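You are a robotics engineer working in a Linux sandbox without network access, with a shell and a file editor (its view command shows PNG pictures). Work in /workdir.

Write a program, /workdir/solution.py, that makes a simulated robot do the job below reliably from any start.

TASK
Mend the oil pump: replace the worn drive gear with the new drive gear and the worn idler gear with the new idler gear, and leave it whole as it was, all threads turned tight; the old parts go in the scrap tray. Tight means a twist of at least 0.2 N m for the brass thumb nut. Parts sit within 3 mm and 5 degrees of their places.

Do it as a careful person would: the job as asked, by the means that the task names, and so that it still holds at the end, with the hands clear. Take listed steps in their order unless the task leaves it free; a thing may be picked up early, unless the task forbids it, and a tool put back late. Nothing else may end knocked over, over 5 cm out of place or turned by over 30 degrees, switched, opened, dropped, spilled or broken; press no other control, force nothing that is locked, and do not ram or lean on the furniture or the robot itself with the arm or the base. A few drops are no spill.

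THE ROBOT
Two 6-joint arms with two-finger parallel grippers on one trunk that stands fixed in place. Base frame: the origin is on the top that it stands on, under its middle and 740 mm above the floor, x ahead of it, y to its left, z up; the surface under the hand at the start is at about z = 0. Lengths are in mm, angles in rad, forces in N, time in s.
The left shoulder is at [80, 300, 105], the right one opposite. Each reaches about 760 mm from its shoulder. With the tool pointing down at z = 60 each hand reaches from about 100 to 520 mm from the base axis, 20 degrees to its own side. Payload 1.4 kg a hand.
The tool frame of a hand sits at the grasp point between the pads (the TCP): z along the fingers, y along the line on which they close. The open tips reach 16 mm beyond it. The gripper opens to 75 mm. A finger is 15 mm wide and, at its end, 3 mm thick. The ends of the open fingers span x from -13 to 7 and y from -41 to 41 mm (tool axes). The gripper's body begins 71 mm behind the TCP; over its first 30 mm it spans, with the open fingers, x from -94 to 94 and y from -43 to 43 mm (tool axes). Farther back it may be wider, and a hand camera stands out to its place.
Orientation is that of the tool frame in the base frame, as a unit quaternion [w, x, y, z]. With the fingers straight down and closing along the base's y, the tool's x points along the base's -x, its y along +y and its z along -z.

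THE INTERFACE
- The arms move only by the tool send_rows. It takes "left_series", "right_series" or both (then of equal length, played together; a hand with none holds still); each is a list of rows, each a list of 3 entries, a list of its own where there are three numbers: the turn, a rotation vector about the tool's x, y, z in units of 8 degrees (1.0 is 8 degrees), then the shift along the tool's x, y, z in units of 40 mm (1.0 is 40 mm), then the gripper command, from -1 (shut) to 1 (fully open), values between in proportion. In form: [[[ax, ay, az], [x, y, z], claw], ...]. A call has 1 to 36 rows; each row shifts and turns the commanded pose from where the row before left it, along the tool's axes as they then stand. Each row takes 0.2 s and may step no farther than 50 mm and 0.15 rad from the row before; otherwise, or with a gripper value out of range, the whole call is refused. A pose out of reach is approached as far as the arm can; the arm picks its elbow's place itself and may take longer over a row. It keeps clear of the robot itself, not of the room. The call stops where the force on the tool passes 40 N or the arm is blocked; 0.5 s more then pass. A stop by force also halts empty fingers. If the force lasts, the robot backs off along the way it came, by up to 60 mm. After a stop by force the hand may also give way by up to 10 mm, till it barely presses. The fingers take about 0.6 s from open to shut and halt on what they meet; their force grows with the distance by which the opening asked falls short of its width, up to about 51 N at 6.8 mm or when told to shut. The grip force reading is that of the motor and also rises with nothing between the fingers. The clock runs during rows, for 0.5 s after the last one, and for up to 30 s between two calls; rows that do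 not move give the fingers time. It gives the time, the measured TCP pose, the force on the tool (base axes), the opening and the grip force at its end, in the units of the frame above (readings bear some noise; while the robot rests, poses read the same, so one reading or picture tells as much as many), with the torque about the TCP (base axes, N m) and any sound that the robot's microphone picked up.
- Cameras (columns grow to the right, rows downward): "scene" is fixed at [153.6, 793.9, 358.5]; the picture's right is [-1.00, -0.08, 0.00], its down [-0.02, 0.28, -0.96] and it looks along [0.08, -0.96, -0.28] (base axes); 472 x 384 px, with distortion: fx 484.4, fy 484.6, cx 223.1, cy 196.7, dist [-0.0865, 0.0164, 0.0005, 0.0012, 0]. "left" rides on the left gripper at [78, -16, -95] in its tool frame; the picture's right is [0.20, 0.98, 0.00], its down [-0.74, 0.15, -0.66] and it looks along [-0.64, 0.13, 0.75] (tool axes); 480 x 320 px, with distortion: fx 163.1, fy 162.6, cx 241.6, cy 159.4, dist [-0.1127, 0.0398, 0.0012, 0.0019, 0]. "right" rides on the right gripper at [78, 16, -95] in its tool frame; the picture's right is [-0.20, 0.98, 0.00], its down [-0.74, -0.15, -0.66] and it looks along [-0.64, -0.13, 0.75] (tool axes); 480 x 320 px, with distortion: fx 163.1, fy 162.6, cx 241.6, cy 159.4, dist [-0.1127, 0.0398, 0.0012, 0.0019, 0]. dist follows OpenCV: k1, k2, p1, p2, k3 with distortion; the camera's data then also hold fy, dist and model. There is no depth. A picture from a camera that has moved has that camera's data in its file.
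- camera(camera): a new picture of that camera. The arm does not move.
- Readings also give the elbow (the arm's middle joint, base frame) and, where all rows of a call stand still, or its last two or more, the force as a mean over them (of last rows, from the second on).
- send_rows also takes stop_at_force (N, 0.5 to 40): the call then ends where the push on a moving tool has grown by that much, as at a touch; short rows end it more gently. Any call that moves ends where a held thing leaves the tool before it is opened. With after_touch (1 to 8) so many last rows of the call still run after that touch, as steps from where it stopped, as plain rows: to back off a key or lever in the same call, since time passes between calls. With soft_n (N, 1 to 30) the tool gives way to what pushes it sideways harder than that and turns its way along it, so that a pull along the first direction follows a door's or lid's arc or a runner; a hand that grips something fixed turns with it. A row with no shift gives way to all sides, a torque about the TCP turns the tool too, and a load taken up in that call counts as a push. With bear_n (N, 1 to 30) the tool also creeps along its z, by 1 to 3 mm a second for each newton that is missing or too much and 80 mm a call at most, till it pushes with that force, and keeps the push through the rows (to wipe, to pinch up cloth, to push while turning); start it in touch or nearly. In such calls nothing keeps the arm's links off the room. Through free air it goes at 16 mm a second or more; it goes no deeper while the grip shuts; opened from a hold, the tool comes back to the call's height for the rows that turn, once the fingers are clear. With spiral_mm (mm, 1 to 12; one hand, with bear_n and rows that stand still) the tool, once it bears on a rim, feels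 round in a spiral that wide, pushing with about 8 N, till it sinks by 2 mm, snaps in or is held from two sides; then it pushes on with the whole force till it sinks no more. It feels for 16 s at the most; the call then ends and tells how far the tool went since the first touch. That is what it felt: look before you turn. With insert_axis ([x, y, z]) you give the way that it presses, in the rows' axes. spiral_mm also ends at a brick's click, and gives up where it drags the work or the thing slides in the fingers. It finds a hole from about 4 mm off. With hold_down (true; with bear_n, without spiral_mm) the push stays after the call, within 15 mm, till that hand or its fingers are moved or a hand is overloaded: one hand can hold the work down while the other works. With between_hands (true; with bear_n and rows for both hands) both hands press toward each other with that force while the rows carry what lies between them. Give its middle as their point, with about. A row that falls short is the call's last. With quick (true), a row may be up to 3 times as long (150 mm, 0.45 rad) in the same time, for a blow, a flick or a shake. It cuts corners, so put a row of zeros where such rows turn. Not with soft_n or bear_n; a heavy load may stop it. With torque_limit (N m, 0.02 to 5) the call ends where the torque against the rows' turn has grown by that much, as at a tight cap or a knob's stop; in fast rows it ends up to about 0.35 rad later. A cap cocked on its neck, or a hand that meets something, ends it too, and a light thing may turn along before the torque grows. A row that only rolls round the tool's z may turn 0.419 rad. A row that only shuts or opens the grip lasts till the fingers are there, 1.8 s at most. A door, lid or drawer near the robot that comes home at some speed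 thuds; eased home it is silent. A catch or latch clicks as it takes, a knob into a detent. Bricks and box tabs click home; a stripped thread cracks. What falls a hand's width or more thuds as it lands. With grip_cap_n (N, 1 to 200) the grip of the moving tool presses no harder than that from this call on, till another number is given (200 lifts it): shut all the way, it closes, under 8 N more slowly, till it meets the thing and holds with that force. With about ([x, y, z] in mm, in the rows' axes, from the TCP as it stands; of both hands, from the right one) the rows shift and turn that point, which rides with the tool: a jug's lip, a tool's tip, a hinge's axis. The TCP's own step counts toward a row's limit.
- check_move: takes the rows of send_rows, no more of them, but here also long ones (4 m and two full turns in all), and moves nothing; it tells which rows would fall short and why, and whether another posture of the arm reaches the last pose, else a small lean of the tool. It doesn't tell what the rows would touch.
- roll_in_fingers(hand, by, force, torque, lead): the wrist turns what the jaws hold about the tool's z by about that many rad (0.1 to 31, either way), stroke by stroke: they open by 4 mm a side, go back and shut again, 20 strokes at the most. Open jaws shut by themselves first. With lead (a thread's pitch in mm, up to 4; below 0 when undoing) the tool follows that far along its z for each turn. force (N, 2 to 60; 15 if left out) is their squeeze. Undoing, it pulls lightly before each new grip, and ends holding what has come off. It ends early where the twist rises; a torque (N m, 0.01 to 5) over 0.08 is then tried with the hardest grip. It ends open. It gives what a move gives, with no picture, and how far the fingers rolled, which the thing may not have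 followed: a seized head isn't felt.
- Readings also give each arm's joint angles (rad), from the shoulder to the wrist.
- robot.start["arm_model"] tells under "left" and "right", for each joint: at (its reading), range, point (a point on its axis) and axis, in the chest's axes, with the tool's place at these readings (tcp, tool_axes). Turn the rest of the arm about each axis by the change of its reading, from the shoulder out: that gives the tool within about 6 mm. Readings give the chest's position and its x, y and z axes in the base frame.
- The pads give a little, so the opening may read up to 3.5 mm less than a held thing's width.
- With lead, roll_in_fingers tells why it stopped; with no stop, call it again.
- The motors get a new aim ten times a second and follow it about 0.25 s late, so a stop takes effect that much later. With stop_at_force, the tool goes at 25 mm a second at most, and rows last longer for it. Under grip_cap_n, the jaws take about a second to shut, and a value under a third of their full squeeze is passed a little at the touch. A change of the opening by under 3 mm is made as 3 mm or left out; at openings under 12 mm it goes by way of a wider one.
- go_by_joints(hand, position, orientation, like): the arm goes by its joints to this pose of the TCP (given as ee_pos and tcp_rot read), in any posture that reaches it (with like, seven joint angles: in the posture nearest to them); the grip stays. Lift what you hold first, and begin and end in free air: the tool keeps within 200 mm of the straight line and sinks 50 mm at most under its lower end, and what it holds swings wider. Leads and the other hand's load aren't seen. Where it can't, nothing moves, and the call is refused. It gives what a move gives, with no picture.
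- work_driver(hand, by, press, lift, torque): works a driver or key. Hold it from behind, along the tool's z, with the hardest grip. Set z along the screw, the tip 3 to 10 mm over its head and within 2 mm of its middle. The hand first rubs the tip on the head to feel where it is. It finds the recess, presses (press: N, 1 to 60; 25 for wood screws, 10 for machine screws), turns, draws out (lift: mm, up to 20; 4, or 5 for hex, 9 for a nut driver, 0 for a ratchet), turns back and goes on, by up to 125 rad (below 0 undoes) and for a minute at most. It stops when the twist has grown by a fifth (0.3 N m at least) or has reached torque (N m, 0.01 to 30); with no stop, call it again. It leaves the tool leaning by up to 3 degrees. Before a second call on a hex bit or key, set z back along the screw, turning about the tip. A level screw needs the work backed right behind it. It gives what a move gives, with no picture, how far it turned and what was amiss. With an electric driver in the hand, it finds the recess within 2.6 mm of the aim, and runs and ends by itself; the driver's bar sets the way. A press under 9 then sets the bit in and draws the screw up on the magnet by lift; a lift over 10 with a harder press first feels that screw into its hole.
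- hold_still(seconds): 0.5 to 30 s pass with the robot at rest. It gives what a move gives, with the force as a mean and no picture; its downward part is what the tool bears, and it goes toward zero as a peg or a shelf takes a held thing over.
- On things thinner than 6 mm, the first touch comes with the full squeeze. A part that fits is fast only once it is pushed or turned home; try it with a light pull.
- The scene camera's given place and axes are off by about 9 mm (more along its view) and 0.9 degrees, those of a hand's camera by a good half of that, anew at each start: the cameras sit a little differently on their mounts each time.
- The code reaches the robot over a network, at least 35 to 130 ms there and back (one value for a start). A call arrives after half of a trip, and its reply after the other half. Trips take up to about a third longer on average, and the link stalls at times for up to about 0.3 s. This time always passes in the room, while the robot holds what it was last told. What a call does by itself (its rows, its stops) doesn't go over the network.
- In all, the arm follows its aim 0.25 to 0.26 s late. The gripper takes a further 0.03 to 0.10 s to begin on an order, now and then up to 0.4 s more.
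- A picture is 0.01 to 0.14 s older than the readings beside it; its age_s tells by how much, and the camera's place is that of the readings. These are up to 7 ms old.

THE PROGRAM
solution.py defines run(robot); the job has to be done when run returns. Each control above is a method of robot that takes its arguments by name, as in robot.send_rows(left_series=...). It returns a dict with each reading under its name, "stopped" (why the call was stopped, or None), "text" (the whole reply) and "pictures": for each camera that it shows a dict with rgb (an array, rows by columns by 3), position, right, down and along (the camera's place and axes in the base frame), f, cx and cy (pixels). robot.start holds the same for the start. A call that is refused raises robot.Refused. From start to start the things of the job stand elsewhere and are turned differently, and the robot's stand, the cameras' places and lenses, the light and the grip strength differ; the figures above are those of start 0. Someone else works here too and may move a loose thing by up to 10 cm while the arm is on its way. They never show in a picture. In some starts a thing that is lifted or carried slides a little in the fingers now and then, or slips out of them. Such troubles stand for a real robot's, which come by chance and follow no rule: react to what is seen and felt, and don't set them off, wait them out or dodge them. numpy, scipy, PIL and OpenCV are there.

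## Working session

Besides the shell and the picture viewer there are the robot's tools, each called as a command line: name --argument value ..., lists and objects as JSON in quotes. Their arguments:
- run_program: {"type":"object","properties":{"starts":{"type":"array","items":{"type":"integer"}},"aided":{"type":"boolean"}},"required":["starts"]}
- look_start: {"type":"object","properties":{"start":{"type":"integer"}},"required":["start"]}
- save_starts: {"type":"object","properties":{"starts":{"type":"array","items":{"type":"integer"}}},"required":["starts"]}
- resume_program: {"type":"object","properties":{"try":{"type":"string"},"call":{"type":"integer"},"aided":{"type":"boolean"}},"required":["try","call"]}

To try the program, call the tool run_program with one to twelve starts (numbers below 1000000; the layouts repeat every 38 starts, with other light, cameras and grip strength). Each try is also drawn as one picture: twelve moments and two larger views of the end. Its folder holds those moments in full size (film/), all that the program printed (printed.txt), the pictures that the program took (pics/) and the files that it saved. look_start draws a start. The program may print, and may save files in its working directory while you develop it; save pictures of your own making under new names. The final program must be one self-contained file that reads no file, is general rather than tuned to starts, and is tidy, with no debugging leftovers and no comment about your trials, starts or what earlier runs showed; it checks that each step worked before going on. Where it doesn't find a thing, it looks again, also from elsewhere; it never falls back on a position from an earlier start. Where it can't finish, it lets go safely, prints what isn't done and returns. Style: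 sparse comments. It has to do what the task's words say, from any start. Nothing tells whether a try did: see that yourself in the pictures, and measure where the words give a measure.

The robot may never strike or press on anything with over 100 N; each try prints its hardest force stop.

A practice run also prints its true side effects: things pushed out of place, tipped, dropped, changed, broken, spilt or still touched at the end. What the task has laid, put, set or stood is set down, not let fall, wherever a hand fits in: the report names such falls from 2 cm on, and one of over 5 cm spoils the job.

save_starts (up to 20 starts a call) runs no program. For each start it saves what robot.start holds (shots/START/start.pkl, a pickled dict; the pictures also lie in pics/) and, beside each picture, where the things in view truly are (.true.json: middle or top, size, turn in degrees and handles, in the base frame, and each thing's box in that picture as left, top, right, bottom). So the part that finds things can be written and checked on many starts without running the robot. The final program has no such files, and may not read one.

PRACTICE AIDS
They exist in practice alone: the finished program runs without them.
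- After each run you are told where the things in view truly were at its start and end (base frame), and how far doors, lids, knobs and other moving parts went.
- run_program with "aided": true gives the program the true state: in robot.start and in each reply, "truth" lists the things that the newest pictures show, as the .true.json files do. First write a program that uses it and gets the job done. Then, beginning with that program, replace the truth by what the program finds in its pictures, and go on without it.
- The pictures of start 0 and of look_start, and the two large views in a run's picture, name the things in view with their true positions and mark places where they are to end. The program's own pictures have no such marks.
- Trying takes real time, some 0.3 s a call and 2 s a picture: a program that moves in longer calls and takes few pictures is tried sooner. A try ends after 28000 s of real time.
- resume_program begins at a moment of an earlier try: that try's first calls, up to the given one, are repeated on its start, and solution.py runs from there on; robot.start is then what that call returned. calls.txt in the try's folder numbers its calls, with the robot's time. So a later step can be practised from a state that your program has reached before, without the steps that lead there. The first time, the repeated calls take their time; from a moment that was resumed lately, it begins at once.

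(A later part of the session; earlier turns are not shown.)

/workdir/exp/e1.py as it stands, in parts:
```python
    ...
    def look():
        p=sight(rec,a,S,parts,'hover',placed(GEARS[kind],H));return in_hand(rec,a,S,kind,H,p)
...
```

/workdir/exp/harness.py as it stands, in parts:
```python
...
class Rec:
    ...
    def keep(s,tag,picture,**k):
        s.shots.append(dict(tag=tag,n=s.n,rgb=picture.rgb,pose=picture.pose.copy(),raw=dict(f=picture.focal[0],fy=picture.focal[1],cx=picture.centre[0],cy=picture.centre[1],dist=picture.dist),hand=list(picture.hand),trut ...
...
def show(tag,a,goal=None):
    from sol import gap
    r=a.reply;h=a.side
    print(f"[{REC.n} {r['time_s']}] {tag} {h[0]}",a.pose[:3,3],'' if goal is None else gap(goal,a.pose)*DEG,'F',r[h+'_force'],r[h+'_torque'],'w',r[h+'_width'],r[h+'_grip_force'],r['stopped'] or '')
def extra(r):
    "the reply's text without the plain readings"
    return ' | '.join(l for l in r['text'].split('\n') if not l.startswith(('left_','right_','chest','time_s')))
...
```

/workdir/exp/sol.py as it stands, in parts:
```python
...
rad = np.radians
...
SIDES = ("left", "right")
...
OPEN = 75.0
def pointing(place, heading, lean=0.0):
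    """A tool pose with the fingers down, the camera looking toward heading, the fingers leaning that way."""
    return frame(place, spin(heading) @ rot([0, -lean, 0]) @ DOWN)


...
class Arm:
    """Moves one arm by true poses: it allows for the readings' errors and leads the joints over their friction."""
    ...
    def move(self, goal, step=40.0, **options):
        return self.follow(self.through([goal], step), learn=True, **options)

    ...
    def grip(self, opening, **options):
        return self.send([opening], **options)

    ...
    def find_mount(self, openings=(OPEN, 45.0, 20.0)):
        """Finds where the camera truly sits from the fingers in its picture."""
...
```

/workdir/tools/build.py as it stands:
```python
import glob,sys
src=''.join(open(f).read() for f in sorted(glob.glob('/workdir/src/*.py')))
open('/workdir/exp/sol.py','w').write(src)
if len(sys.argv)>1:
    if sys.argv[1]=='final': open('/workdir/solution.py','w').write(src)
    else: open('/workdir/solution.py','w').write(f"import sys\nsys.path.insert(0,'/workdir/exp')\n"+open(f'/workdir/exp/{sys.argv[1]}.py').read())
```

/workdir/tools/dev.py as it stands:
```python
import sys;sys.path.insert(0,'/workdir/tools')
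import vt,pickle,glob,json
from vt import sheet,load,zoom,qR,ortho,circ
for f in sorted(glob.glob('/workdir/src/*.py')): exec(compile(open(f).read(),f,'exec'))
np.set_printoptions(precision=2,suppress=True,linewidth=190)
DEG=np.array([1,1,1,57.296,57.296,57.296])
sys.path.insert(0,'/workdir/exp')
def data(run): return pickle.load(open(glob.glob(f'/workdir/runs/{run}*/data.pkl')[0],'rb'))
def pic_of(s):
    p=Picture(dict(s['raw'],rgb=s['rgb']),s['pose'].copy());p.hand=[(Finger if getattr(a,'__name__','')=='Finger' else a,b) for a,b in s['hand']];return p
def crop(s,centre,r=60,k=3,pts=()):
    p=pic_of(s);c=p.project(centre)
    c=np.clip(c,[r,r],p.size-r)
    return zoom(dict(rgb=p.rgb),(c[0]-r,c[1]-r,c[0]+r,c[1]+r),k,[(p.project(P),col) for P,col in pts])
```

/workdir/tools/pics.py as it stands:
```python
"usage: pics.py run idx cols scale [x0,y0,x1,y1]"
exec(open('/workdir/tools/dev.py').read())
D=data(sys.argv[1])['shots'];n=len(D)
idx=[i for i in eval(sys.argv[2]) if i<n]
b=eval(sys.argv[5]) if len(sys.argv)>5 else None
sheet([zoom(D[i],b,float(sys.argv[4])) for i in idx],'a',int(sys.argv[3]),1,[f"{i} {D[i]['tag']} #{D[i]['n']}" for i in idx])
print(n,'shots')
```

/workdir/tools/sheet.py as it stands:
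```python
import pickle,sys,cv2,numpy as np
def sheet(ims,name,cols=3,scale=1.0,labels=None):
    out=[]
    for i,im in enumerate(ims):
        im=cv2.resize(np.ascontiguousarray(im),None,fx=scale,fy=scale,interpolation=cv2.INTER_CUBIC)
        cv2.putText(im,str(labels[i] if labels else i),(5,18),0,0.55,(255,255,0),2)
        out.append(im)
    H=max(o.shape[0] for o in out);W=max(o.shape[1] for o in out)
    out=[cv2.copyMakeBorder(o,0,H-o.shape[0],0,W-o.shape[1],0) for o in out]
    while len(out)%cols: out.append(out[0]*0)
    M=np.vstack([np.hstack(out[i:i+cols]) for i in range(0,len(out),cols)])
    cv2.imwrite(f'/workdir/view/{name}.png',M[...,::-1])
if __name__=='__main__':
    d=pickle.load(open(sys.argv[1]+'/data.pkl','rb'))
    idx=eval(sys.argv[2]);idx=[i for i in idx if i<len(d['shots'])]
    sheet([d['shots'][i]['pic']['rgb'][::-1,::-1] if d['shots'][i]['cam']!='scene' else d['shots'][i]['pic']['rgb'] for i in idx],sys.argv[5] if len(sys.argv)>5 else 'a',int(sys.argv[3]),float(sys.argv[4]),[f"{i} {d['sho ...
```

```bash
cd /workdir && cat tools/layouts.py | head -30; python3 tools/layouts.py | cut -c1-200; sed -n 1,60p tools/vt.py
```

```text
import json,pickle,numpy as np
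rows={}
for s in range(38):
    T={}
    for c in ['scene','left','right']:
        for t in json.load(open(f'shots/{s}/pics/000_{c}.true.json'))['things']:
            T.setdefault(t['name'],set()).add((tuple(t.get('centre',t.get('top',[]))),t.get('yaw'),tuple(t.get('size',[]))))
    for k,v in T.items():
        rows.setdefault(k,[]).append((s,sorted(v)))
for k,v in rows.items():
    print(k)
    for s,x in v: print('   ',s,*x)
new drive gear
    0 ((261.0, 268.0, 34.0), -5.0, (38.0, 36.0, 68.0))
    1 ((348.0, 29.0, 34.0), -93.0, (38.0, 36.0, 68.0))
    2 ((85.0, 141.0, 34.0), 33.0, (38.0, 36.0, 68.0))
    3 ((296.0, 327.0, 34.0), 125.0, (38.0, 36.0, 68.0))
    4 ((445.0, -9.0, 34.0), -60.0, (38.0, 36.0, 68.0))
    5 ((436.0, 199.0, 34.0), -85.0, (38.0, 36.0, 68.0))
    6 ((214.0, 126.0, 34.0), -66.0, (38.0, 36.0, 68.0))
    7 ((324.0, 87.0, 34.0), 92.0, (38.0, 36.0, 68.0))
    8 ((318.0, 149.0, 39.0), 36.0, (38.0, 36.0, 68.0))
    9 ((262.0, 120.0, 34.0), -112.0, (38.0, 36.0, 68.0))
    10 ((370.0, 206.0, 34.0), 101.0, (38.0, 36.0, 68.0))
    11 ((411.0, 233.0, 34.0), -154.0, (38.0, 36.0, 68.0))
    12 ((125.0, 30.0, 19.0), 7.0, (38.0, 36.0, 68.0))
    13 ((383.0, 80.0, 34.0), 116.0, (38.0, 36.0, 68.0))
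    15 ((265.0, 327.0, 34.0), -155.0, (38.0, 36.0, 68.0))
    16 ((231.0, -183.0, 34.0), 75.0, (38.0, 36.0, 68.0))
    17 ((3.0, 90.0, 34.0), -14.0, (38.0, 36.0, 68.0))
    18 ((357.0, 137.0, 34.0), 42.0, (38.0, 36.0, 68.0))
    19 ((315.0, 219.0, 34.0), 169.0, (38.0, 36.0, 68.0))
    20 ((327.0, -13.0, 34.0), -94.0, (38.0, 36.0, 68.0))
    21 ((248.0, 349.0, 34.0), -2.0, (38.0, 36.0, 68.0))
    22 ((284.0, 41.0, 34.0), -95.0, (38.0, 36.0, 68.0))
    23 ((267.0, 282.0, 34.0), 121.0, (38.0, 36.0, 68.0))
    24 ((337.0, 228.0, 34.0), 15.0, (38.0, 36.0, 68.0))
    25 ((492.0, 118.0, 34.0), -80.0, (38.0, 36.0, 68.0))
    26 ((314.0, -76.0, 34.0), 87.0, (38.0, 36.0, 68.0))
    27 ((296.0, -45.0, 18.0), 175.0, (38.0, 36.0, 68.0))
    28 ((253.0, 264.0, 34.0), -112.0, (38.0, 36.0, 68.0))
    29 ((326.0, 13.0, 34.0), -105.0, (38.0, 36.0, 68.0))
    30 ((310.0, 248.0, 34.0), 1.0, (38.0, 36.0, 68.0))
    31 ((397.0, 35.0, 34.0), -36.0, (38.0, 36.0, 68.0))
    32 ((158.0, 193.0, 34.0), 39.0, (38.0, 36.0, 68.0))
    33 ((301.0, 92.0, 34.0), -43.0, (38.0, 36.0, 68.0))
    34 ((388.0, 155.0, 34.0), 160.0, (38.0, 36.0, 68.0))
    35 ((401.0, 237.0, 34.0), 155.0, (38.0, 36.0, 68.0))
    36 ((330.0, 86.0, 34.0), -150.0, (38.0, 36.0, 68.0))
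    37 ((368.0, 163.0, 18.0), -66.0, (38.0, 36.0, 68.0))
new idler gear
    0 ((192.0, -234.0, 25.0), -59.0, (38.0, 36.0, 49.0))
    1 ((347.0, -171.0, 25.0), -96.0, (38.0, 36.0, 49.0))
    2 ((96.0, -9.0, 25.0), 140.0, (38.0, 36.0, 49.0))
    3 ((44.0, 84.0, 25.0), 158.0, (38.0, 36.0, 49.0))
    4 ((435.0, 191.0, 25.0), -113.0, (38.0, 36.0, 49.0))
    5 ((208.0, -112.0, 25.0), 48.0, (38.0, 36.0, 49.0))
    6 ((303.0, 17.0, 25.0), 162.0, (38.0, 36.0, 49.0))
    7 ((97.0, 18.0, 25.0), 107.0, (38.0, 36.0, 49.0))
    8 ((305.0, -190.0, 33.0), -163.0, (38.0, 36.0, 49.0))
    9 ((387.0, 12.0, 25.0), -4.0, (38.0, 36.0, 49.0))
    10 ((149.0, 178.0, 25.0), -138.0, (38.0, 36.0, 49.0))
    11 ((420.0, 66.0, 25.0), -89.0, (38.0, 36.0, 49.0))
    12 ((112.0, -80.0, 25.0), -165.0, (38.0, 36.0, 49.0))
    13 ((230.0, 274.0, 25.0), -100.0, (38.0, 36.0, 49.0))
    14 ((325.0, 70.0, 25.0), 60.0, (38.0, 36.0, 49.0))
    15 ((98.0, 101.0, 25.0), -66.0, (38.0, 36.0, 49.0))
    17 ((84.0, 72.0, 25.0), -159.0, (38.0, 36.0, 49.0))
    18 ((138.0, 143.0, 25.0), -23.0, (38.0, 36.0, 49.0))
    19 ((180.0, 62.0, 25.0), 165.0, (38.0, 36.0, 49.0))
    20 ((126.0, 68.0, 25.0), 101.0, (38.0, 36.0, 49.0))
    21 ((113.0, 29.0, 25.0), -53.0, (38.0, 36.0, 49.0))
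    22 ((421.0, 219.0, 25.0), -129.0, (38.0, 36.0, 49.0))
    23 ((181.0, -211.0, 25.0), 18.0, (38.0, 36.0, 49.0))
    24 ((96.0, 54.0, 25.0), -130.0, (38.0, 36.0, 49.0))
    25 ((407.0, 197.0, 25.0), -127.0, (38.0, 36.0, 49.0))
    26 ((301.0, 241.0, 25.0), 110.0, (38.0, 36.0, 49.0))
    28 ((213.0, 7.0, 25.0), 55.0, (38.0, 36.0, 49.0))
    29 ((124.0, -33.0, 25.0), 140.0, (38.0, 36.0, 49.0))
    30 ((228.0, 222.0, 25.0), 102.0, (38.0, 36.0, 49.0))
    31 ((333.0, 168.0, 25.0), -119.0, (38.0, 36.0, 49.0))
    32 ((94.0, 11.0, 25.0), -41.0, (38.0, 36.0, 49.0))
    33 ((308.0, 406.0, 25.0), 12.0, (38.0, 36.0, 49.0))
    34 ((236.0, 84.0, 25.0), -91.0, (38.0, 36.0, 49.0))
    35 ((356.0, 9.0, 25.0), -98.0, (38.0, 36.0, 49.0))
    36 ((433.0, 229.0, 25.0), -177.0, (38.0, 36.0, 49.0))
    37 ((193.0, 118.0, 25.0), -93.0, (38.0, 36.0, 49.0))
pump cover
    0 ((270.0, -100.0, 79.0), -90.0, (146.0, 54.0, 18.0))
    1 ((270.0, -100.0, 79.0), -90.0, (146.0, 54.0, 18.0))
    2 ((170.0, -150.0, 79.0), -90.0, (146.0, 54.0, 18.0))
    3 ((220.0, -50.0, 79.0), -90.0, (146.0, 54.0, 18.0))
    4 ((320.0, -150.0, 79.0), -90.0, (146.0, 54.0, 18.0))
    5 ((320.0, -150.0, 79.0), -90.0, (146.0, 54.0, 18.0))
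    6 ((320.0, -150.0, 79.0), -90.0, (146.0, 54.0, 18.0))
    7 ((170.0, -100.0, 79.0), -90.0, (146.0, 54.0, 18.0))
    8 ((270.0, -100.0, 79.0), -90.0, (146.0, 54.0, 18.0))
    9 ((320.0, -100.0, 79.0), -90.0, (146.0, 54.0, 18.0))
    10 ((220.0, 0.0, 79.0), -90.0, (146.0, 54.0, 18.0))
    11 ((320.0, -150.0, 79.0), -90.0, (146.0, 54.0, 18.0))
    12 ((170.0, -100.0, 79.0), -90.0, (146.0, 54.0, 18.0))
    13 ((270.0, -100.0, 79.0), -90.0, (146.0, 54.0, 18.0))
    14 ((220.0, 0.0, 79.0), -90.0, (146.0, 54.0, 18.0))
    15 ((220.0, -50.0, 79.0), -90.0, (146.0, 54.0, 18.0))
    16 ((320.0, -150.0, 79.0), -90.0, (146.0, 54.0, 18.0))
    17 ((170.0, -100.0, 79.0), -90.0, (146.0, 54.0, 18.0))
    18 ((220.0, -50.0, 79.0), -90.0, (146.0, 54.0, 18.0))
    19 ((220.0, -50.0, 79.0), -90.0, (146.0, 54.0, 18.0))
    20 ((270.0, -150.0, 79.0), -90.0, (146.0, 54.0, 18.0))
    21 ((220.0, 0.0, 79.0), -90.0, (146.0, 54.0, 18.0))
    22 ((320.0, -100.0, 79.0), -90.0, (146.0, 54.0, 18.0))
    23 ((270.0, -100.0, 79.0), -90.0, (146.0, 54.0, 18.0))
    24 ((220.0, -50.0, 79.0), -90.0, (146.0, 54.0, 18.0))
    25 ((270.0, -100.0, 79.0), -90.0, (146.0, 54.0, 18.0))
    26 ((220.0, -150.0, 79.0), -90.0, (146.0, 54.0, 18.0))
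    27 ((220.0, 50.0, 79.0), -90.0, (146.0, 54.0, 18.0))
    28 ((120.0, -100.0, 79.0), -90.0, (146.0, 54.0, 18.0))
    29 ((220.0, 50.0, 79.0), -90.0, (146.0, 54.0, 18.0))
    30 ((270.0, -100.0, 79.0), -90.0, (146.0, 54.0, 18.0))
    31 ((220.0, 50.0, 79.0), -90.0, (146.0, 54.0, 18.0))
    32 ((220.0, 0.0, 79.0), -90.0, (146.0, 54.0, 18.0))
    33 ((170.0, 50.0, 79.0), -90.0, (146.0, 54.0, 18.0))
    34 ((220.0, -50.0, 79.0), -90.0, (146.0, 54.0, 18.0))
    35 ((270.0, -100.0, 79.0), -90.0, (146.0, 54.0, 18.0))
    36 ((220.0, -50.0, 79.0), -90.0, (146.0, 54.0, 18.0))
    37 ((270.0, -100.0, 79.0), -90.0, (146.0, 54.0, 18.0))
brass thumb nut
    0 ((270.0, -162.0, 95.0), -90.0, (27.0, 27.0, 16.0)) ((270.0, -38.0, 95.0), -90.0, (27.0, 27.0, 16.0))
    1 ((270.0, -162.0, 95.0), -90.0, (27.0, 27.0, 16.0)) ((270.0, -38.0, 95.0), -90.0, (27.0, 27.0, 16.0))
    2 ((170.0, -212.0, 95.0), -90.0, (27.0, 27.0, 16.0)) ((170.0, -88.0, 95.0), -90.0, (27.0, 27.0, 16.0))
    3 ((220.0, -112.0, 95.0), -90.0, (27.0, 27.0, 16.0)) ((220.0, 12.0, 95.0), -90.0, (27.0, 27.0, 16.0))
    4 ((320.0, -212.0, 95.0), -90.0, (27.0, 27.0, 16.0)) ((320.0, -88.0, 95.0), -90.0, (27.0, 27.0, 16.0))
    5 ((320.0, -212.0, 95.0), -90.0, (27.0, 27.0, 16.0)) ((320.0, -88.0, 95.0), -90.0, (27.0, 27.0, 16.0))
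    6 ((320.0, -212.0, 95.0), -90.0, (27.0, 27.0, 16.0)) ((320.0, -88.0, 95.0), -90.0, (27.0, 27.0, 16.0))
    7 ((170.0, -162.0, 95.0), -90.0, (27.0, 27.0, 16.0)) ((170.0, -38.0, 95.0), -90.0, (27.0, 27.0, 16.0))
    8 ((270.0, -162.0, 95.0), -90.0, (27.0, 27.0, 16.0)) ((270.0, -38.0, 95.0), -90.0, (27.0, 27.0, 16.0))
    9 ((320.0, -162.0, 95.0), -90.0, (27.0, 27.0, 16.0)) ((320.0, -38.0, 95.0), -90.0, (27.0, 27.0, 16.0))
    10 ((220.0, -62.0, 95.0), -90.0, (27.0, 27.0, 16.0)) ((220.0, 62.0, 95.0), -90.0, (27.0, 27.0, 16.0))
    11 ((320.0, -212.0, 95.0), -90.0, (27.0, 27.0, 16.0)) ((320.0, -88.0, 95.0), -90.0, (27.0, 27.0, 16.0))
    12 ((170.0, -162.0, 95.0), -90.0, (27.0, 27.0, 16.0)) ((170.0, -38.0, 95.0), -90.0, (27.0, 27.0, 16.0))
    13 ((270.0, -162.0, 95.0), -90.0, (27.0, 27.0, 16.0)) ((270.0, -38.0, 95.0), -90.0, (27.0, 27.0, 16.0))
    14 ((220.0, -62.0, 95.0), -90.0, (27.0, 27.0, 16.0)) ((220.0, 62.0, 95.0), -90.0, (27.0, 27.0, 16.0))
    15 ((220.0, -112.0, 95.0), -90.0, (27.0, 27.0, 16.0)) ((220.0, 12.0, 95.0), -90.0, (27.0, 27.0, 16.0))
    16 ((320.0, -212.0, 95.0), -90.0, (27.0, 27.0, 16.0))
    17 ((170.0, -162.0, 95.0), -90.0, (27.0, 27.0, 16.0)) ((170.0, -38.0, 95.0), -90.0, (27.0, 27.0, 16.0))
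    18 ((220.0, -112.0, 95.0), -90.0, (27.0, 27.0, 16.0)) ((220.0, 12.0, 95.0), -90.0, (27.0, 27.0, 16.0))
    19 ((220.0, -112.0, 95.0), -90.0, (27.0, 27.0, 16.0)) ((220.0, 12.0, 95.0), -90.0, (27.0, 27.0, 16.0))
    20 ((270.0, -212.0, 95.0), -90.0, (27.0, 27.0, 16.0)) ((270.0, -88.0, 95.0), -90.0, (27.0, 27.0, 16.0))
    21 ((220.0, -62.0, 95.0), -90.0, (27.0, 27.0, 16.0)) ((220.0, 62.0, 95.0), -90.0, (27.0, 27.0, 16.0))
    22 ((320.0, -162.0, 95.0), -90.0, (27.0, 27.0, 16.0)) ((320.0, -38.0, 95.0), -90.0, (27.0, 27.0, 16.0))
    23 ((270.0, -162.0, 95.0), -90.0, (27.0, 27.0, 16.0)) ((270.0, -38.0, 95.0), -90.0, (27.0, 27.0, 16.0))
    24 ((220.0, -112.0, 95.0), -90.0, (27.0, 27.0, 16.0)) ((220.0, 12.0, 95.0), -90.0, (27.0, 27.0, 16.0))
    25 ((270.0, -162.0, 95.0), -90.0, (27.0, 27.0, 16.0)) ((270.0, -38.0, 95.0), -90.0, (27.0, 27.0, 16.0))
    26 ((220.0, -212.0, 95.0), -90.0, (27.0, 27.0, 16.0)) ((220.0, -88.0, 95.0), -90.0, (27.0, 27.0, 16.0))
    27 ((220.0, -12.0, 95.0), -90.0, (27.0, 27.0, 16.0)) ((220.0, 112.0, 95.0), -90.0, (27.0, 27.0, 16.0))
    28 ((120.0, -162.0, 95.0), -90.0, (27.0, 27.0, 16.0)) ((120.0, -38.0, 95.0), -90.0, (27.0, 27.0, 16.0))
    29 ((220.0, -12.0, 95.0), -90.0, (27.0, 27.0, 16.0)) ((220.0, 112.0, 95.0), -90.0, (27.0, 27.0, 16.0))
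    30 ((270.0, -162.0, 95.0), -90.0, (27.0, 27.0, 16.0)) ((270.0, -38.0, 95.0), -90.0, (27.0, 27.0, 16.0))
    31 ((220.0, -12.0, 95.0), -90.0, (27.0, 27.0, 16.0)) ((220.0, 112.0, 95.0), -90.0, (27.0, 27.0, 16.0))
    32 ((220.0, -62.0, 95.0), -90.0, (27.0, 27.0, 16.0)) ((220.0, 62.0, 95.0), -90.0, (27.0, 27.0, 16.0))
    33 ((170.0, -12.0, 95.0), -90.0, (27.0, 27.0, 16.0)) ((170.0, 112.0, 95.0), -90.0, (27.0, 27.0, 16.0))
    34 ((220.0, -112.0, 95.0), -90.0, (27.0, 27.0, 16.0)) ((220.0, 12.0, 95.0), -90.0, (27.0, 27.0, 16.0))
    35 ((270.0, -162.0, 95.0), -90.0, (27.0, 27.0, 16.0)) ((270.0, -38.0, 95.0), -90.0, (27.0, 27.0, 16.0))
    36 ((220.0, -112.0, 95.0), -90.0, (27.0, 27.0, 16.0)) ((220.0, 12.0, 95.0), -90.0, (27.0, 27.0, 16.0))
    37 ((270.0, -38.0, 95.0), -90.0, (27.0, 27.0, 16.0))
worn drive gear
    0 ((270.0, -84.0, 69.0), -90.0, (38.0, 36.0, 68.0))
    1 ((270.0, -84.0, 69.0), -90.0, (38.0, 36.0, 68.0))
    2 ((170.0, -134.0, 69.0), -90.0, (38.0, 36.0, 68.0))
    3 ((220.0, -34.0, 69.0), -90.0, (38.0, 36.0, 68.0))
    4 ((320.0, -134.0, 69.0), -90.0, (38.0, 36.0, 68.0))
    5 ((320.0, -134.0, 69.0), -90.0, (38.0, 36.0, 68.0))
    6 ((320.0, -134.0, 69.0), -90.0, (38.0, 36.0, 68.0))
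    8 ((270.0, -84.0, 69.0), -90.0, (38.0, 36.0, 68.0))
    9 ((320.0, -84.0, 69.0), -90.0, (38.0, 36.0, 68.0))
    10 ((220.0, 16.0, 69.0), -90.0, (38.0, 36.0, 68.0))
    11 ((320.0, -134.0, 69.0), -90.0, (38.0, 36.0, 68.0))
    12 ((170.0, -84.0, 69.0), -90.0, (38.0, 36.0, 68.0))
    13 ((270.0, -84.0, 69.0), -90.0, (38.0, 36.0, 68.0))
    14 ((220.0, 16.0, 69.0), -90.0, (38.0, 36.0, 68.0))
    15 ((220.0, -34.0, 69.0), -90.0, (38.0, 36.0, 68.0))
    16 ((320.0, -134.0, 69.0), -90.0, (38.0, 36.0, 68.0))
    17 ((170.0, -84.0, 69.0), -90.0, (38.0, 36.0, 68.0))
    18 ((220.0, -34.0, 69.0), -90.0, (38.0, 36.0, 68.0))
    19 ((220.0, -34.0, 69.0), -90.0, (38.0, 36.0, 68.0))
    20 ((270.0, -134.0, 69.0), -90.0, (38.0, 36.0, 68.0))
    21 ((220.0, 16.0, 69.0), -90.0, (38.0, 36.0, 68.0))
    22 ((320.0, -84.0, 69.0), -90.0, (38.0, 36.0, 68.0))
    23 ((270.0, -84.0, 69.0), -90.0, (38.0, 36.0, 68.0))
    24 ((220.0, -34.0, 69.0), -90.0, (38.0, 36.0, 68.0))
    25 ((270.0, -84.0, 69.0), -90.0, (38.0, 36.0, 68.0))
    26 ((220.0, -134.0, 69.0), -90.0, (38.0, 36.0, 68.0))
    27 ((220.0, 66.0, 69.0), -90.0, (38.0, 36.0, 68.0))
    28 ((120.0, -84.0, 69.0), -90.0, (38.0, 36.0, 68.0))
    29 ((220.0, 66.0, 69.0), -90.0, (38.0, 36.0, 68.0))
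    30 ((270.0, -84.0, 69.0), -90.0, (38.0, 36.0, 68.0))
    31 ((220.0, 66.0, 69.0), -90.0, (38.0, 36.0, 68.0))
    32 ((220.0, 16.0, 69.0), -90.0, (38.0, 36.0, 68.0))
    33 ((170.0, 66.0, 69.0), -90.0, (38.0, 36.0, 68.0))
    34 ((220.0, -34.0, 69.0), -90.0, (38.0, 36.0, 68.0))
    35 ((270.0, -84.0, 69.0), -90.0, (38.0, 36.0, 68.0))
    36 ((220.0, -34.0, 69.0), -90.0, (38.0, 36.0, 68.0))
    37 ((270.0, -84.0, 69.0), -90.0, (38.0, 36.0, 68.0))
scrap tray
    0 ((203.0, -424.0, 15.0), -101.0, (150.0, 130.0, 30.0))
    1 ((233.0, -331.0, 4.0), -60.0, (140.0, 120.0)) ((233.0, -331.0, 15.0), -60.0, (150.0, 130.0, 30.0))
    2 ((272.0, -419.0, 4.0), -53.0, (140.0, 120.0)) ((272.0, -419.0, 15.0), -53.0, (150.0, 130.0, 30.0))
    3 ((356.0, -298.0, 4.0), -72.0, (140.0, 120.0)) ((356.0, -298.0, 15.0), -72.0, (150.0, 130.0, 30.0))
    4 ((236.0, -354.0, 4.0), -88.0, (140.0, 120.0)) ((236.0, -354.0, 15.0), -88.0, (150.0, 130.0, 30.0))
    5 ((252.0, -371.0, 4.0), -120.0, (140.0, 120.0)) ((252.0, -371.0, 15.0), -120.0, (150.0, 130.0, 30.0))
    6 ((286.0, -469.0, 4.0), -113.0, (140.0, 120.0)) ((286.0, -469.0, 15.0), -113.0, (150.0, 130.0, 30.0))
    7 ((255.0, -353.0, 4.0), -115.0, (140.0, 120.0)) ((255.0, -353.0, 15.0), -115.0, (150.0, 130.0, 30.0))
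    8 ((227.0, -405.0, 4.0), -73.0, (140.0, 120.0)) ((227.0, -405.0, 15.0), -73.0, (150.0, 130.0, 30.0))
    9 ((243.0, -336.0, 4.0), -83.0, (140.0, 120.0)) ((243.0, -336.0, 15.0), -83.0, (150.0, 130.0, 30.0))
    10 ((274.0, -277.0, 4.0), -121.0, (140.0, 120.0)) ((274.0, -277.0, 15.0), -121.0, (150.0, 130.0, 30.0))
    11 ((263.0, -376.0, 4.0), -97.0, (140.0, 120.0)) ((263.0, -376.0, 15.0), -97.0, (150.0, 130.0, 30.0))
    12 ((228.0, -403.0, 4.0), -69.0, (140.0, 120.0)) ((228.0, -403.0, 15.0), -69.0, (150.0, 130.0, 30.0))
    13 ((245.0, -361.0, 4.0), -73.0, (140.0, 120.0)) ((245.0, -361.0, 15.0), -73.0, (150.0, 130.0, 30.0))
    14 ((240.0, -258.0, 15.0), -78.0, (150.0, 130.0, 30.0))
    15 ((299.0, -317.0, 4.0), -71.0, (140.0, 120.0)) ((299.0, -317.0, 15.0), -71.0, (150.0, 130.0, 30.0))
    16 ((275.0, -388.0, 4.0), -115.0, (140.0, 120.0)) ((275.0, -388.0, 15.0), -115.0, (150.0, 130.0, 30.0))
    17 ((238.0, -338.0, 4.0), -60.0, (140.0, 120.0)) ((238.0, -338.0, 15.0), -60.0, (150.0, 130.0, 30.0))
    18 ((244.0, -373.0, 4.0), -112.0, (140.0, 120.0)) ((244.0, -373.0, 15.0), -112.0, (150.0, 130.0, 30.0))
    19 ((239.0, -243.0, 15.0), 14.0, (150.0, 130.0, 30.0))
    20 ((300.0, -428.0, 4.0), -88.0, (140.0, 120.0)) ((300.0, -428.0, 15.0), -88.0, (150.0, 130.0, 30.0))
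    21 ((217.0, -215.0, 4.0), -59.0, (140.0, 120.0)) ((217.0, -215.0, 15.0), -59.0, (150.0, 130.0, 30.0))
    22 ((339.0, -421.0, 4.0), -80.0, (140.0, 120.0)) ((339.0, -421.0, 15.0), -80.0, (150.0, 130.0, 30.0))
    23 ((319.0, -327.0, 4.0), -92.0, (140.0, 120.0)) ((319.0, -327.0, 15.0), -92.0, (150.0, 130.0, 30.0))
    24 ((267.0, -345.0, 15.0), -127.0, (150.0, 130.0, 30.0))
    25 ((229.0, -412.0, 4.0), -121.0, (140.0, 120.0)) ((229.0, -412.0, 15.0), -121.0, (150.0, 130.0, 30.0))
    26 ((367.0, -460.0, 4.0), -107.0, (140.0, 120.0)) ((367.0, -460.0, 15.0), -107.0, (150.0, 130.0, 30.0))
    27 ((357.0, -265.0, 4.0), -61.0, (140.0, 120.0)) ((357.0, -265.0, 15.0), -61.0, (150.0, 130.0, 30.0))
    28 ((211.0, -373.0, 4.0), -88.0, (140.0, 120.0)) ((211.0, -373.0, 15.0), -88.0, (150.0, 130.0, 30.0))
    29 ((281.0, -210.0, 4.0), -92.0, (140.0, 120.0)) ((281.0, -210.0, 15.0), -92.0, (150.0, 130.0, 30.0))
    30 ((238.0, -315.0, 15.0), -85.0, (150.0, 130.0, 30.0))
    31 ((356.0, -233.0, 4.0), -86.0, (140.0, 120.0)) ((356.0, -233.0, 15.0), -86.0, (150.0, 130.0, 30.0))
    32 ((241.0, -330.0, 4.0), -105.0, (140.0, 120.0)) ((241.0, -330.0, 15.0), -105.0, (150.0, 130.0, 30.0))
    33 ((287.0, -156.0, 15.0), -113.0, (150.0, 130.0, 30.0))
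    34 ((366.0, -271.0, 4.0), -99.0, (140.0, 120.0)) ((366.0, -271.0, 15.0), -99.0, (150.0, 130.0, 30.0))
    35 ((269.0, -348.0, 4.0), -61.0, (140.0, 120.0)) ((269.0, -348.0, 15.0), -61.0, (150.0, 130.0, 30.0))
    36 ((221.0, -382.0, 4.0), -104.0, (140.0, 120.0)) ((221.0, -382.0, 15.0), -104.0, (150.0, 130.0, 30.0))
    37 ((261.0, -400.0, 4.0), -50.0, (140.0, 120.0)) ((261.0, -400.0, 15.0), -50.0, (150.0, 130.0, 30.0))
leaflet
    0 ((521.0, -12.0, 133.0), -102.0, (420.0, 193.0, 265.0))
    1 ((545.0, 32.0, 133.0), -109.0, (420.0, 193.0, 265.0))
    2 ((408.0, -43.0, 133.0), -84.0, (420.0, 193.0, 265.0))
    3 ((513.0, 37.0, 133.0), -90.0, (420.0, 193.0, 265.0))
    4 ((616.0, -80.0, 133.0), -84.0, (420.0, 193.0, 265.0))
    5 ((572.0, -133.0, 133.0), -70.0, (420.0, 193.0, 265.0))
    6 ((587.0, -204.0, 133.0), -111.0, (420.0, 193.0, 265.0))
    7 ((518.0, 8.0, 133.0), -98.0, (420.0, 193.0, 265.0))
    8 ((574.0, -116.0, 133.0), -78.0, (420.0, 193.0, 265.0))
    9 ((578.0, -108.0, 133.0), -76.0, (420.0, 193.0, 265.0))
    10 ((558.0, -73.0, 133.0), -92.0, (420.0, 193.0, 265.0))
    11 ((624.0, -23.0, 133.0), -72.0, (420.0, 193.0, 265.0))
    12 ((411.0, -69.0, 133.0), -87.0, (420.0, 193.0, 265.0))
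    13 ((557.0, -110.0, 133.0), -100.0, (420.0, 193.0, 265.0))
    14 ((543.0, 87.0, 133.0), -86.0, (420.0, 193.0, 265.0))
    15 ((513.0, 24.0, 133.0), -96.0, (420.0, 193.0, 265.0))
    16 ((576.0, -206.0, 133.0), -98.0, (420.0, 193.0, 265.0))
    17 ((530.0, -186.0, 133.0), -86.0, (420.0, 193.0, 265.0))
    18 ((545.0, -166.0, 133.0), -76.0, (420.0, 193.0, 265.0))
    19 ((547.0, 3.0, 133.0), -95.0, (420.0, 193.0, 265.0))
    20 ((603.0, -182.0, 133.0), -95.0, (420.0, 193.0, 265.0))
    21 ((545.0, 118.0, 133.0), -79.0, (420.0, 193.0, 265.0))
    22 ((625.0, -159.0, 133.0), -94.0, (420.0, 193.0, 265.0))
    23 ((534.0, -71.0, 133.0), -81.0, (420.0, 193.0, 265.0))
    24 ((587.0, -47.0, 133.0), -90.0, (420.0, 193.0, 265.0))
    25 ((594.0, -200.0, 133.0), -87.0, (420.0, 193.0, 265.0))
    26 ((488.0, -107.0, 133.0), -103.0, (420.0, 193.0, 265.0))
    27 ((494.0, 146.0, 133.0), -83.0, (420.0, 193.0, 265.0))
    28 ((418.0, -66.0, 133.0), -83.0, (420.0, 193.0, 265.0))
    29 ((529.0, 171.0, 133.0), -73.0, (420.0, 193.0, 265.0))
    30 ((514.0, -1.0, 133.0), -94.0, (420.0, 193.0, 265.0))
    31 ((591.0, 23.0, 133.0), -89.0, (420.0, 193.0, 265.0))
    32 ((527.0, -113.0, 133.0), -78.0, (420.0, 193.0, 265.0))
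    33 ((536.0, -13.0, 133.0), -87.0, (420.0, 193.0, 265.0))
    34 ((588.0, 23.0, 133.0), -91.0, (420.0, 193.0, 265.0))
    35 ((634.0, -25.0, 133.0), -87.0, (420.0, 193.0, 265.0))
    36 ((450.0, -173.0, 133.0), -91.0, (420.0, 193.0, 265.0))
    37 ((626.0, -39.0, 133.0), -89.0, (420.0, 193.0, 265.0))
exhaust valve box
    4 ((60.0, -550.0, 14.0), -96.0, (105.0, 28.0, 28.0))
    5 ((60.0, -550.0, 14.0), -96.0, (105.0, 28.0, 28.0))
    6 ((60.0, -550.0, 14.0), -96.0, (105.0, 28.0, 28.0))
    9 ((60.0, -500.0, 14.0), -96.0, (105.0, 28.0, 28.0))
    11 ((60.0, -550.0, 14.0), -96.0, (105.0, 28.0, 28.0))
    16 ((60.0, -550.0, 14.0), -96.0, (105.0, 28.0, 28.0))
    22 ((60.0, -500.0, 14.0), -96.0, (105.0, 28.0, 28.0))
    26 ((-40.0, -550.0, 14.0), -96.0, (105.0, 28.0, 28.0))
    36 ((-40.0, -450.0, 14.0), -96.0, (105.0, 28.0, 28.0))
import sys;sys.path.insert(0,'/workdir/exp');sys.path.insert(0,'/workdir/tools')
from kin import *
from sheet import sheet
import pickle,cv2
def load(run): return pickle.load(open(f'/workdir/runs/{run}/data.pkl','rb'))
def camT(pic):
    u,_,v=np.linalg.svd(np.array([pic['right'],pic['down'],pic['along']]).T)
    return T4(u@v,pic['position'])
def proj(pic,T,X):
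    X=np.atleast_2d(np.asarray(X,float));c=(X-T[:3,3])@T[:3,:3]
    x=c[:,0]/c[:,2];y=c[:,1]/c[:,2];k1,k2,p1,p2=pic['dist'][:4];r=x*x+y*y;s=1+k1*r+k2*r*r
    return np.c_[pic['f']*(x*s+2*p1*x*y+p2*(r+2*x*x))+pic['cx'],pic['fy']*(y*s+p1*(r+2*y*y)+2*p2*x*y)+pic['cy']]
def ray(pic,T,uv):
    K=np.array([[pic['f'],0,pic['cx']],[0,pic['fy'],pic['cy']],[0,0,1]])
    n=cv2.undistortPointsIter(np.asarray(uv,float).reshape(-1,1,2),K,np.array(pic['dist'],float),None,None,(3,50,1e-9)).reshape(-1,2)
    return np.c_[n,np.ones(len(n))]@T[:3,:3].T
def onz(pic,T,uv,z):
    d=ray(pic,T,uv);return T[:3,3]+d*((z-T[2,3])/d[:,2])[:,None]
def zoom(pic,box=None,k=4,pts=(),grid=0,flip=True):
    "box in unflipped px x0,y0,x1,y1"
    im=pic['rgb'];H,W=im.shape[:2]
    x0,y0,x1,y1=box or (0,0,W,H);x0=max(0,int(x0));y0=max(0,int(y0));x1=min(W,int(x1));y1=min(H,int(y1))
    o=cv2.resize(np.ascontiguousarray(im[y0:y1,x0:x1]),None,fx=k,fy=k,interpolation=cv2.INTER_CUBIC)
    for P,col in pts:
        for u,v in np.atleast_2d(P):
            if abs(u)<2000 and abs(v)<2000: cv2.circle(o,(int(((u-x0+.5)*k-.5)*16),int(((v-y0+.5)*k-.5)*16)),16,col,-1,cv2.LINE_AA,4)
    if grid:
        for u in range(-(-x0//grid)*grid,x1,grid):
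            for v in range(-(-y0//grid)*grid,y1,grid): cv2.drawMarker(o,(int((u-x0+.5)*k),int((v-y0+.5)*k)),(0,255,255),0,5,1)
            cv2.putText(o,str(u),(int((u-x0+.5)*k)-12,o.shape[0]-4),0,0.4,(0,255,255),1)
        for v in range(-(-y0//grid)*grid,y1,grid): cv2.putText(o,str(v),(0,int((v-y0+.5)*k)+4),0,0.4,(0,255,255),1)
        return o
    return np.ascontiguousarray(o[::-1,::-1]) if flip else o
def ortho(pic,T,z,x0,x1,y0,y1,k=5):
    "top view at height z: x up, y left"
    xs=np.arange(x1,x0,-1/k);ys=np.arange(y1,y0,-1/k)
    X,Y=np.meshgrid(xs,ys,indexing='ij');uv=proj(pic,T,np.c_[X.ravel(),Y.ravel(),np.full(X.size,z)]).astype(np.float32).reshape(*X.shape,2)
    o=cv2.remap(pic['rgb'],uv[...,0],uv[...,1],cv2.INTER_CUBIC)
    for x in range(-(-x0//10)*10,x1,10):
        for y in range(-(-y0//10)*10,y1,10): cv2.drawMarker(o,(int((y1-y)*k),int((x1-x)*k)),(0,255,255) if x and y else (255,0,0),0,5,1)
    return o
def circ(c,r,n=40): a=np.linspace(0,2*np.pi,n,endpoint=False);return np.array(c)+r*np.c_[np.cos(a),np.sin(a),0*a]
```

```bash
cd /workdir && cat > exp/x17.py <<'E'
from e1 import *
VIEWS=[(200,300,-60),(210,300,0),(220,250,55),(230,170,100),(190,110,150),(260,90,25)]
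@guarded
def run(rec):
    arms={s:Arm(rec,s) for s in SIDES};T={}
    def truth():
        for t in rec.raw_truth:
            if 'centre' in t: T[t['name'],tuple(t['centre'])]=t
    truth()
    for s,a in arms.items(): a.move(pointing([250,a.chain.foot[1],160],0,-.1))
    for s,a in arms.items():
        sg=np.sign(a.chain.foot[1])
        print('mount',a.find_mount());a.grip(OPEN)
        for x,y,h in VIEWS:
            G=pointing([x,sg*y,160],-sg*rad(h),-.1);ok=a.move(G);show('view',a,G)
            if not ok: print(extra(a.reply))
            p=a.look();rec.keep('view',p,q=a.q,side=s,width=a.width);truth()
        a.move(pointing([200,a.chain.foot[1],160],0,-.1))
    pickle.dump((arms,T),open('arms.pkl','wb'))
E
python3 tools/build.py x17
```

```text
(no output)
```

run_program --starts '[2,8,12]' --aided true

```text
start 2: the program ran to its end; ended at 60 s after 42 calls; force stops 0; side effects: none; picture: runs/028_start2/film.png
truly, at the start (base frame, mm): new drive gear middle [85.0, 141.0, 34.0], turned 33.0 degrees; new idler gear middle [96.0, -9.0, 25.0], turned 140.0 degrees; pump cover middle [170.0, -150.0, 79.0], turned -90.0 degrees; brass thumb nut middle [170.0, -88.0, 95.0], turned -90.0 degrees; brass thumb nut middle [170.0, -212.0, 95.0], turned -90.0 degrees; worn drive gear middle [170.0, -134.0, 69.0], turned -90.0 degrees; scrap tray top [272.0, -419.0, 4.0], turned -53.0 degrees; scrap tray middle [272.0, -419.0, 15.0], turned -53.0 degrees; leaflet middle [408.0, -43.0, 133.0], turned -84.0 degrees
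truly, at the end (base frame, mm): new drive gear middle [85.0, 141.0, 34.0], turned 33.0 degrees; new idler gear middle [96.0, -9.0, 25.0], turned 140.0 degrees; pump cover middle [170.0, -150.0, 79.0], turned -90.0 degrees; brass thumb nut middle [170.0, -88.0, 95.0], turned -90.0 degrees; brass thumb nut middle [170.0, -212.0, 95.0], turned -90.0 degrees; worn drive gear middle [170.0, -134.0, 69.0], turned -90.0 degrees; scrap tray top [272.0, -419.0, 4.0], turned -53.0 degrees; scrap tray middle [272.0, -419.0, 15.0], turned -53.0 degrees; leaflet middle [408.0, -43.0, 133.0], turned -84.0 degrees; exhaust valve box middle [-90.0, -550.0, 14.0], turned -96.0 degrees
mount 0.9677185652737922
[10 11.3] view l [198.86 299.78 158.9 ] [-1.14 -0.22 -1.1   0.72 -5.67 -0.29] F [0.1, -1.4, -0.1] [0.0, -0.01, 0.02] w 74.8 0.0 
[12 14.8] view l [210.69 300.5  159.81] [ 0.69  0.5  -0.19  0.14 -4.88  0.36] F [0.0, -0.2, 0.0] [0.01, 0.04, 0.03] w 74.8 0.0 
[14 17.5] view l [219.2  250.09 159.25] [-0.8   0.09 -0.75 -0.85 -2.54  0.36] F [-0.3, -0.4, -0.2] [0.01, 0.01, 0.02] w 74.8 0.1 
[16 20.2] view l [231.24 167.91 159.23] [ 1.24 -2.09 -0.77 -0.26 -0.17  0.37] F [0.0, 0.0, -1.1] [-0.05, 0.02, 0.03] w 74.8 0.1 
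[18 22.9] view l [190.82 110.57 158.8 ] [ 0.82  0.57 -1.2  -0.05 -0.09  0.43] F [0.2, 1.2, -0.5] [-0.01, -0.01, -0.02] w 74.8 0.1 
[20 29.6] view l [260.6   89.96 159.47] [ 0.6  -0.04 -0.53 -2.95 -2.58 -0.1 ] F [0.2, 0.7, 0.8] [-0.02, 0.03, -0.01] w 74.8 0.1 
mount 0.9691755810316572
[30 40.0] view r [ 197.83 -298.76  160.27] [-2.17  1.24  0.27 -0.78 -5.83  0.45] F [0.2, -0.4, -0.6] [0.05, 0.02, 0.01] w 74.4 0.0 
[32 43.5] view r [ 211.87 -300.23  157.83] [ 1.87 -0.23 -2.17 -0.13 -5.06 -0.19] F [0.3, -0.7, -0.7] [0.01, -0.02, -0.03] w 74.4 0.1 
[34 46.2] view r [ 218.51 -251.22  158.83] [-1.49 -1.22 -1.17  0.4  -2.22 -0.19] F [0.0, 0.0, -0.3] [-0.01, 0.03, -0.02] w 74.4 0.0 
[36 48.9] view r [ 231.94 -169.38  158.96] [ 1.94  0.62 -1.04  0.06 -0.24 -0.12] F [0.4, -0.3, -1.2] [0.02, -0.02, 0.03] w 74.4 0.0 
[38 51.6] view r [ 190.39 -110.75  159.07] [ 0.39 -0.75 -0.93  0.19 -0.13 -0.4 ] F [-1.0, -0.6, -0.2] [0.01, -0.02, 0.0] w 74.4 0.1 
[40 57.9] view r [257.94 -91.21 159.28] [-2.06 -1.21 -0.72  2.84 -2.28  0.1 ] F [-1.3, -0.6, -0.3] [0.0, 0.02, 0.03] w 74.4 0.1

start 8: the program ran to its end; ended at 61 s after 42 calls; force stops 0; side effects: none; picture: runs/028_start8/film.png
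truly, at the start (base frame, mm): new drive gear middle [318.0, 149.0, 39.0], turned 36.0 degrees; new idler gear middle [305.0, -190.0, 33.0], turned -163.0 degrees; pump cover middle [270.0, -100.0, 79.0], turned -90.0 degrees; brass thumb nut middle [270.0, -38.0, 95.0], turned -90.0 degrees; brass thumb nut middle [270.0, -162.0, 95.0], turned -90.0 degrees; worn drive gear middle [270.0, -84.0, 69.0], turned -90.0 degrees; scrap tray top [227.0, -405.0, 4.0], turned -73.0 degrees; scrap tray middle [227.0, -405.0, 15.0], turned -73.0 degrees; leaflet middle [574.0, -116.0, 133.0], turned -78.0 degrees
truly, at the end (base frame, mm): new drive gear middle [318.0, 149.0, 39.0], turned 36.0 degrees; new idler gear middle [305.0, -190.0, 33.0], turned -163.0 degrees; pump cover middle [270.0, -100.0, 79.0], turned -90.0 degrees; brass thumb nut middle [270.0, -38.0, 95.0], turned -90.0 degrees; brass thumb nut middle [270.0, -162.0, 95.0], turned -90.0 degrees; worn drive gear middle [270.0, -84.0, 69.0], turned -90.0 degrees; scrap tray top [227.0, -405.0, 4.0], turned -73.0 degrees; scrap tray middle [227.0, -405.0, 15.0], turned -73.0 degrees; exhaust valve box middle [10.0, -500.0, 14.0], turned -96.0 degrees; leaflet middle [574.0, -116.0, 133.0], turned -78.0 degrees
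mount 0.9633389694893614
[10 12.2] view l [198.16 298.81 160.37] [-1.84 -1.19  0.37  0.71 -6.07 -0.61] F [0.4, -0.3, -0.1] [0.01, 0.02, -0.03] w 74.9 0.0 
[12 15.8] view l [208.79 300.65 159.92] [-1.21  0.65 -0.08  0.22 -4.83  0.36] F [-0.7, 1.0, -0.1] [0.02, 0.0, 0.01] w 74.9 0.1 
[14 18.5] view l [220.82 251.05 159.31] [ 0.82  1.05 -0.69 -0.87 -2.81  0.35] F [0.4, -0.6, -1.0] [-0.05, -0.04, -0.01] w 74.9 0.0 
[16 21.2] view l [230.94 170.27 159.67] [ 0.94  0.27 -0.33  0.   -0.13  0.49] F [0.2, 0.1, -0.4] [-0.02, 0.0, -0.02] w 74.9 0.0 
[18 23.9] view l [190.78 109.35 158.84] [ 0.78 -0.65 -1.16  0.16 -0.33  0.32] F [0.7, 0.0, 0.1] [-0.01, -0.06, -0.01] w 74.9 0.0 
[20 30.3] view l [258.06  90.92 159.33] [-1.94  0.92 -0.67 -2.92 -2.29 -0.1 ] F [0.1, -0.4, 1.0] [0.01, 0.02, 0.0] w 74.9 0.0 
mount 0.9811940546365494
[30 40.7] view r [ 198.54 -299.17  160.07] [-1.46  0.83  0.07 -0.82 -6.08  0.47] F [-0.2, -0.1, 0.0] [0.01, 0.03, 0.03] w 74.9 0.1 
[32 44.3] view r [ 208.26 -300.03  158.55] [-1.74 -0.03 -1.45  0.09 -4.51 -0.4 ] F [-0.4, -0.5, -1.5] [0.03, -0.03, 0.01] w 74.9 0.0 
[34 47.0] view r [ 218.52 -250.57  159.  ] [-1.48 -0.57 -1.    0.91 -2.37 -0.26] F [-0.7, 0.0, -1.2] [0.01, 0.0, 0.01] w 74.9 0.1 
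[36 49.8] view r [ 230.62 -170.38  158.81] [ 0.62 -0.38 -1.19  0.08 -0.2  -0.49] F [-1.5, 0.2, 0.0] [0.0, -0.01, -0.01] w 74.9 0.0 
[38 52.5] view r [ 190.3  -109.64  158.14] [ 0.3   0.36 -1.86 -0.19 -0.07 -0.26] F [1.2, 0.1, 0.3] [0.0, 0.0, -0.01] w 74.9 0.1 
[40 58.9] view r [258.88 -90.9  159.07] [-1.12 -0.9  -0.93  2.61 -2.3   0.03] F [-0.6, -0.6, -0.3] [-0.03, 0.01, 0.0] w 74.9 0.1

start 12: the program ran to its end; ended at 61 s after 42 calls; force stops 0; side effects: none; picture: runs/028_start12/film.png
truly, at the start (base frame, mm): new drive gear middle [125.0, 30.0, 19.0], turned 7.0 degrees; new idler gear middle [112.0, -80.0, 25.0], turned -165.0 degrees; pump cover middle [170.0, -100.0, 79.0], turned -90.0 degrees; brass thumb nut middle [170.0, -38.0, 95.0], turned -90.0 degrees; brass thumb nut middle [170.0, -162.0, 95.0], turned -90.0 degrees; worn drive gear middle [170.0, -84.0, 69.0], turned -90.0 degrees; scrap tray top [228.0, -403.0, 4.0], turned -69.0 degrees; scrap tray middle [228.0, -403.0, 15.0], turned -69.0 degrees; leaflet middle [411.0, -69.0, 133.0], turned -87.0 degrees
truly, at the end (base frame, mm): new drive gear middle [125.0, 30.0, 19.0], turned 7.0 degrees; new idler gear middle [112.0, -80.0, 25.0], turned -165.0 degrees; pump cover middle [170.0, -100.0, 79.0], turned -90.0 degrees; brass thumb nut middle [170.0, -38.0, 95.0], turned -90.0 degrees; brass thumb nut middle [170.0, -162.0, 95.0], turned -90.0 degrees; worn drive gear middle [170.0, -84.0, 69.0], turned -90.0 degrees; scrap tray top [228.0, -403.0, 4.0], turned -69.0 degrees; scrap tray middle [228.0, -403.0, 15.0], turned -69.0 degrees; leaflet middle [411.0, -69.0, 133.0], turned -87.0 degrees; exhaust valve box middle [-90.0, -500.0, 14.0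], turned -96.0 degrees
mount 0.9633994285730605
[10 11.3] view l [198.27 298.63 158.95] [-1.73 -1.37 -1.05  0.56 -5.68 -0.29] F [-0.9, -0.2, -0.2] [0.02, 0.01, -0.05] w 74.9 0.0 
[12 14.8] view l [210.37 300.22 160.15] [ 0.37  0.22  0.15  0.33 -4.94  0.18] F [-0.7, -0.4, -0.5] [0.01, 0.01, 0.0] w 74.9 0.1 
[14 17.6] view l [218.84 250.83 159.96] [-1.16  0.83 -0.04 -0.67 -2.53  0.14] F [-0.9, -0.2, 0.6] [0.0, -0.01, -0.02] w 74.9 0.1 
[16 20.3] view l [231.59 169.42 159.73] [ 1.59 -0.58 -0.27 -0.07 -0.25  0.31] F [-0.1, 1.2, -0.3] [0.02, -0.01, 0.03] w 74.9 0.0 
[18 23.0] view l [190.79 109.12 159.56] [ 0.79 -0.88 -0.44 -0.05  0.    0.38] F [0.0, -0.3, -0.5] [0.0, 0.01, 0.04] w 74.9 0.1 
[20 29.7] view l [258.29  90.18 160.22] [-1.71  0.18  0.22 -3.03 -2.58  0.01] F [-0.1, 0.5, 0.4] [0.01, -0.03, -0.01] w 74.9 0.0 
mount 0.9647033321730634
[30 39.9] view r [ 198.48 -299.24  159.89] [-1.52  0.76 -0.11 -0.58 -6.    0.17] F [-0.7, -0.4, -0.5] [0.0, 0.0, 0.05] w 75.1 0.0 
[32 43.5] view r [ 209.67 -300.89  159.7 ] [-0.33 -0.89 -0.3  -0.22 -4.77 -0.24] F [0.2, 1.3, 0.1] [0.02, 0.01, -0.06] w 75.1 0.0 
[34 46.2] view r [ 218.98 -250.47  159.4 ] [-1.02 -0.47 -0.6   0.63 -2.46 -0.13] F [-0.8, -0.6, -0.8] [0.01, 0.03, -0.01] w 75.1 0.1 
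[36 48.9] view r [ 230.78 -170.12  159.7 ] [ 0.78 -0.12 -0.3  -0.28 -0.19 -0.21] F [-0.7, -0.6, -0.8] [0.01, 0.02, 0.02] w 75.1 0.1 
[38 51.6] view r [ 190.25 -110.42  159.64] [ 0.25 -0.42 -0.36 -0.17 -0.08 -0.18] F [0.8, 0.0, -0.1] [-0.02, 0.0, 0.01] w 75.1 0.0 
[40 58.3] view r [258.43 -92.19 159.03] [-1.57 -2.19 -0.97  2.81 -2.34 -0.12] F [-0.7, -0.3, -0.7] [-0.01, 0.04, 0.03] w 75.1 0.1
```

```bash
cd /workdir; python3 tools/pics.py 028_start2 "range(12)" 3 1
```

```text
12 shots
```

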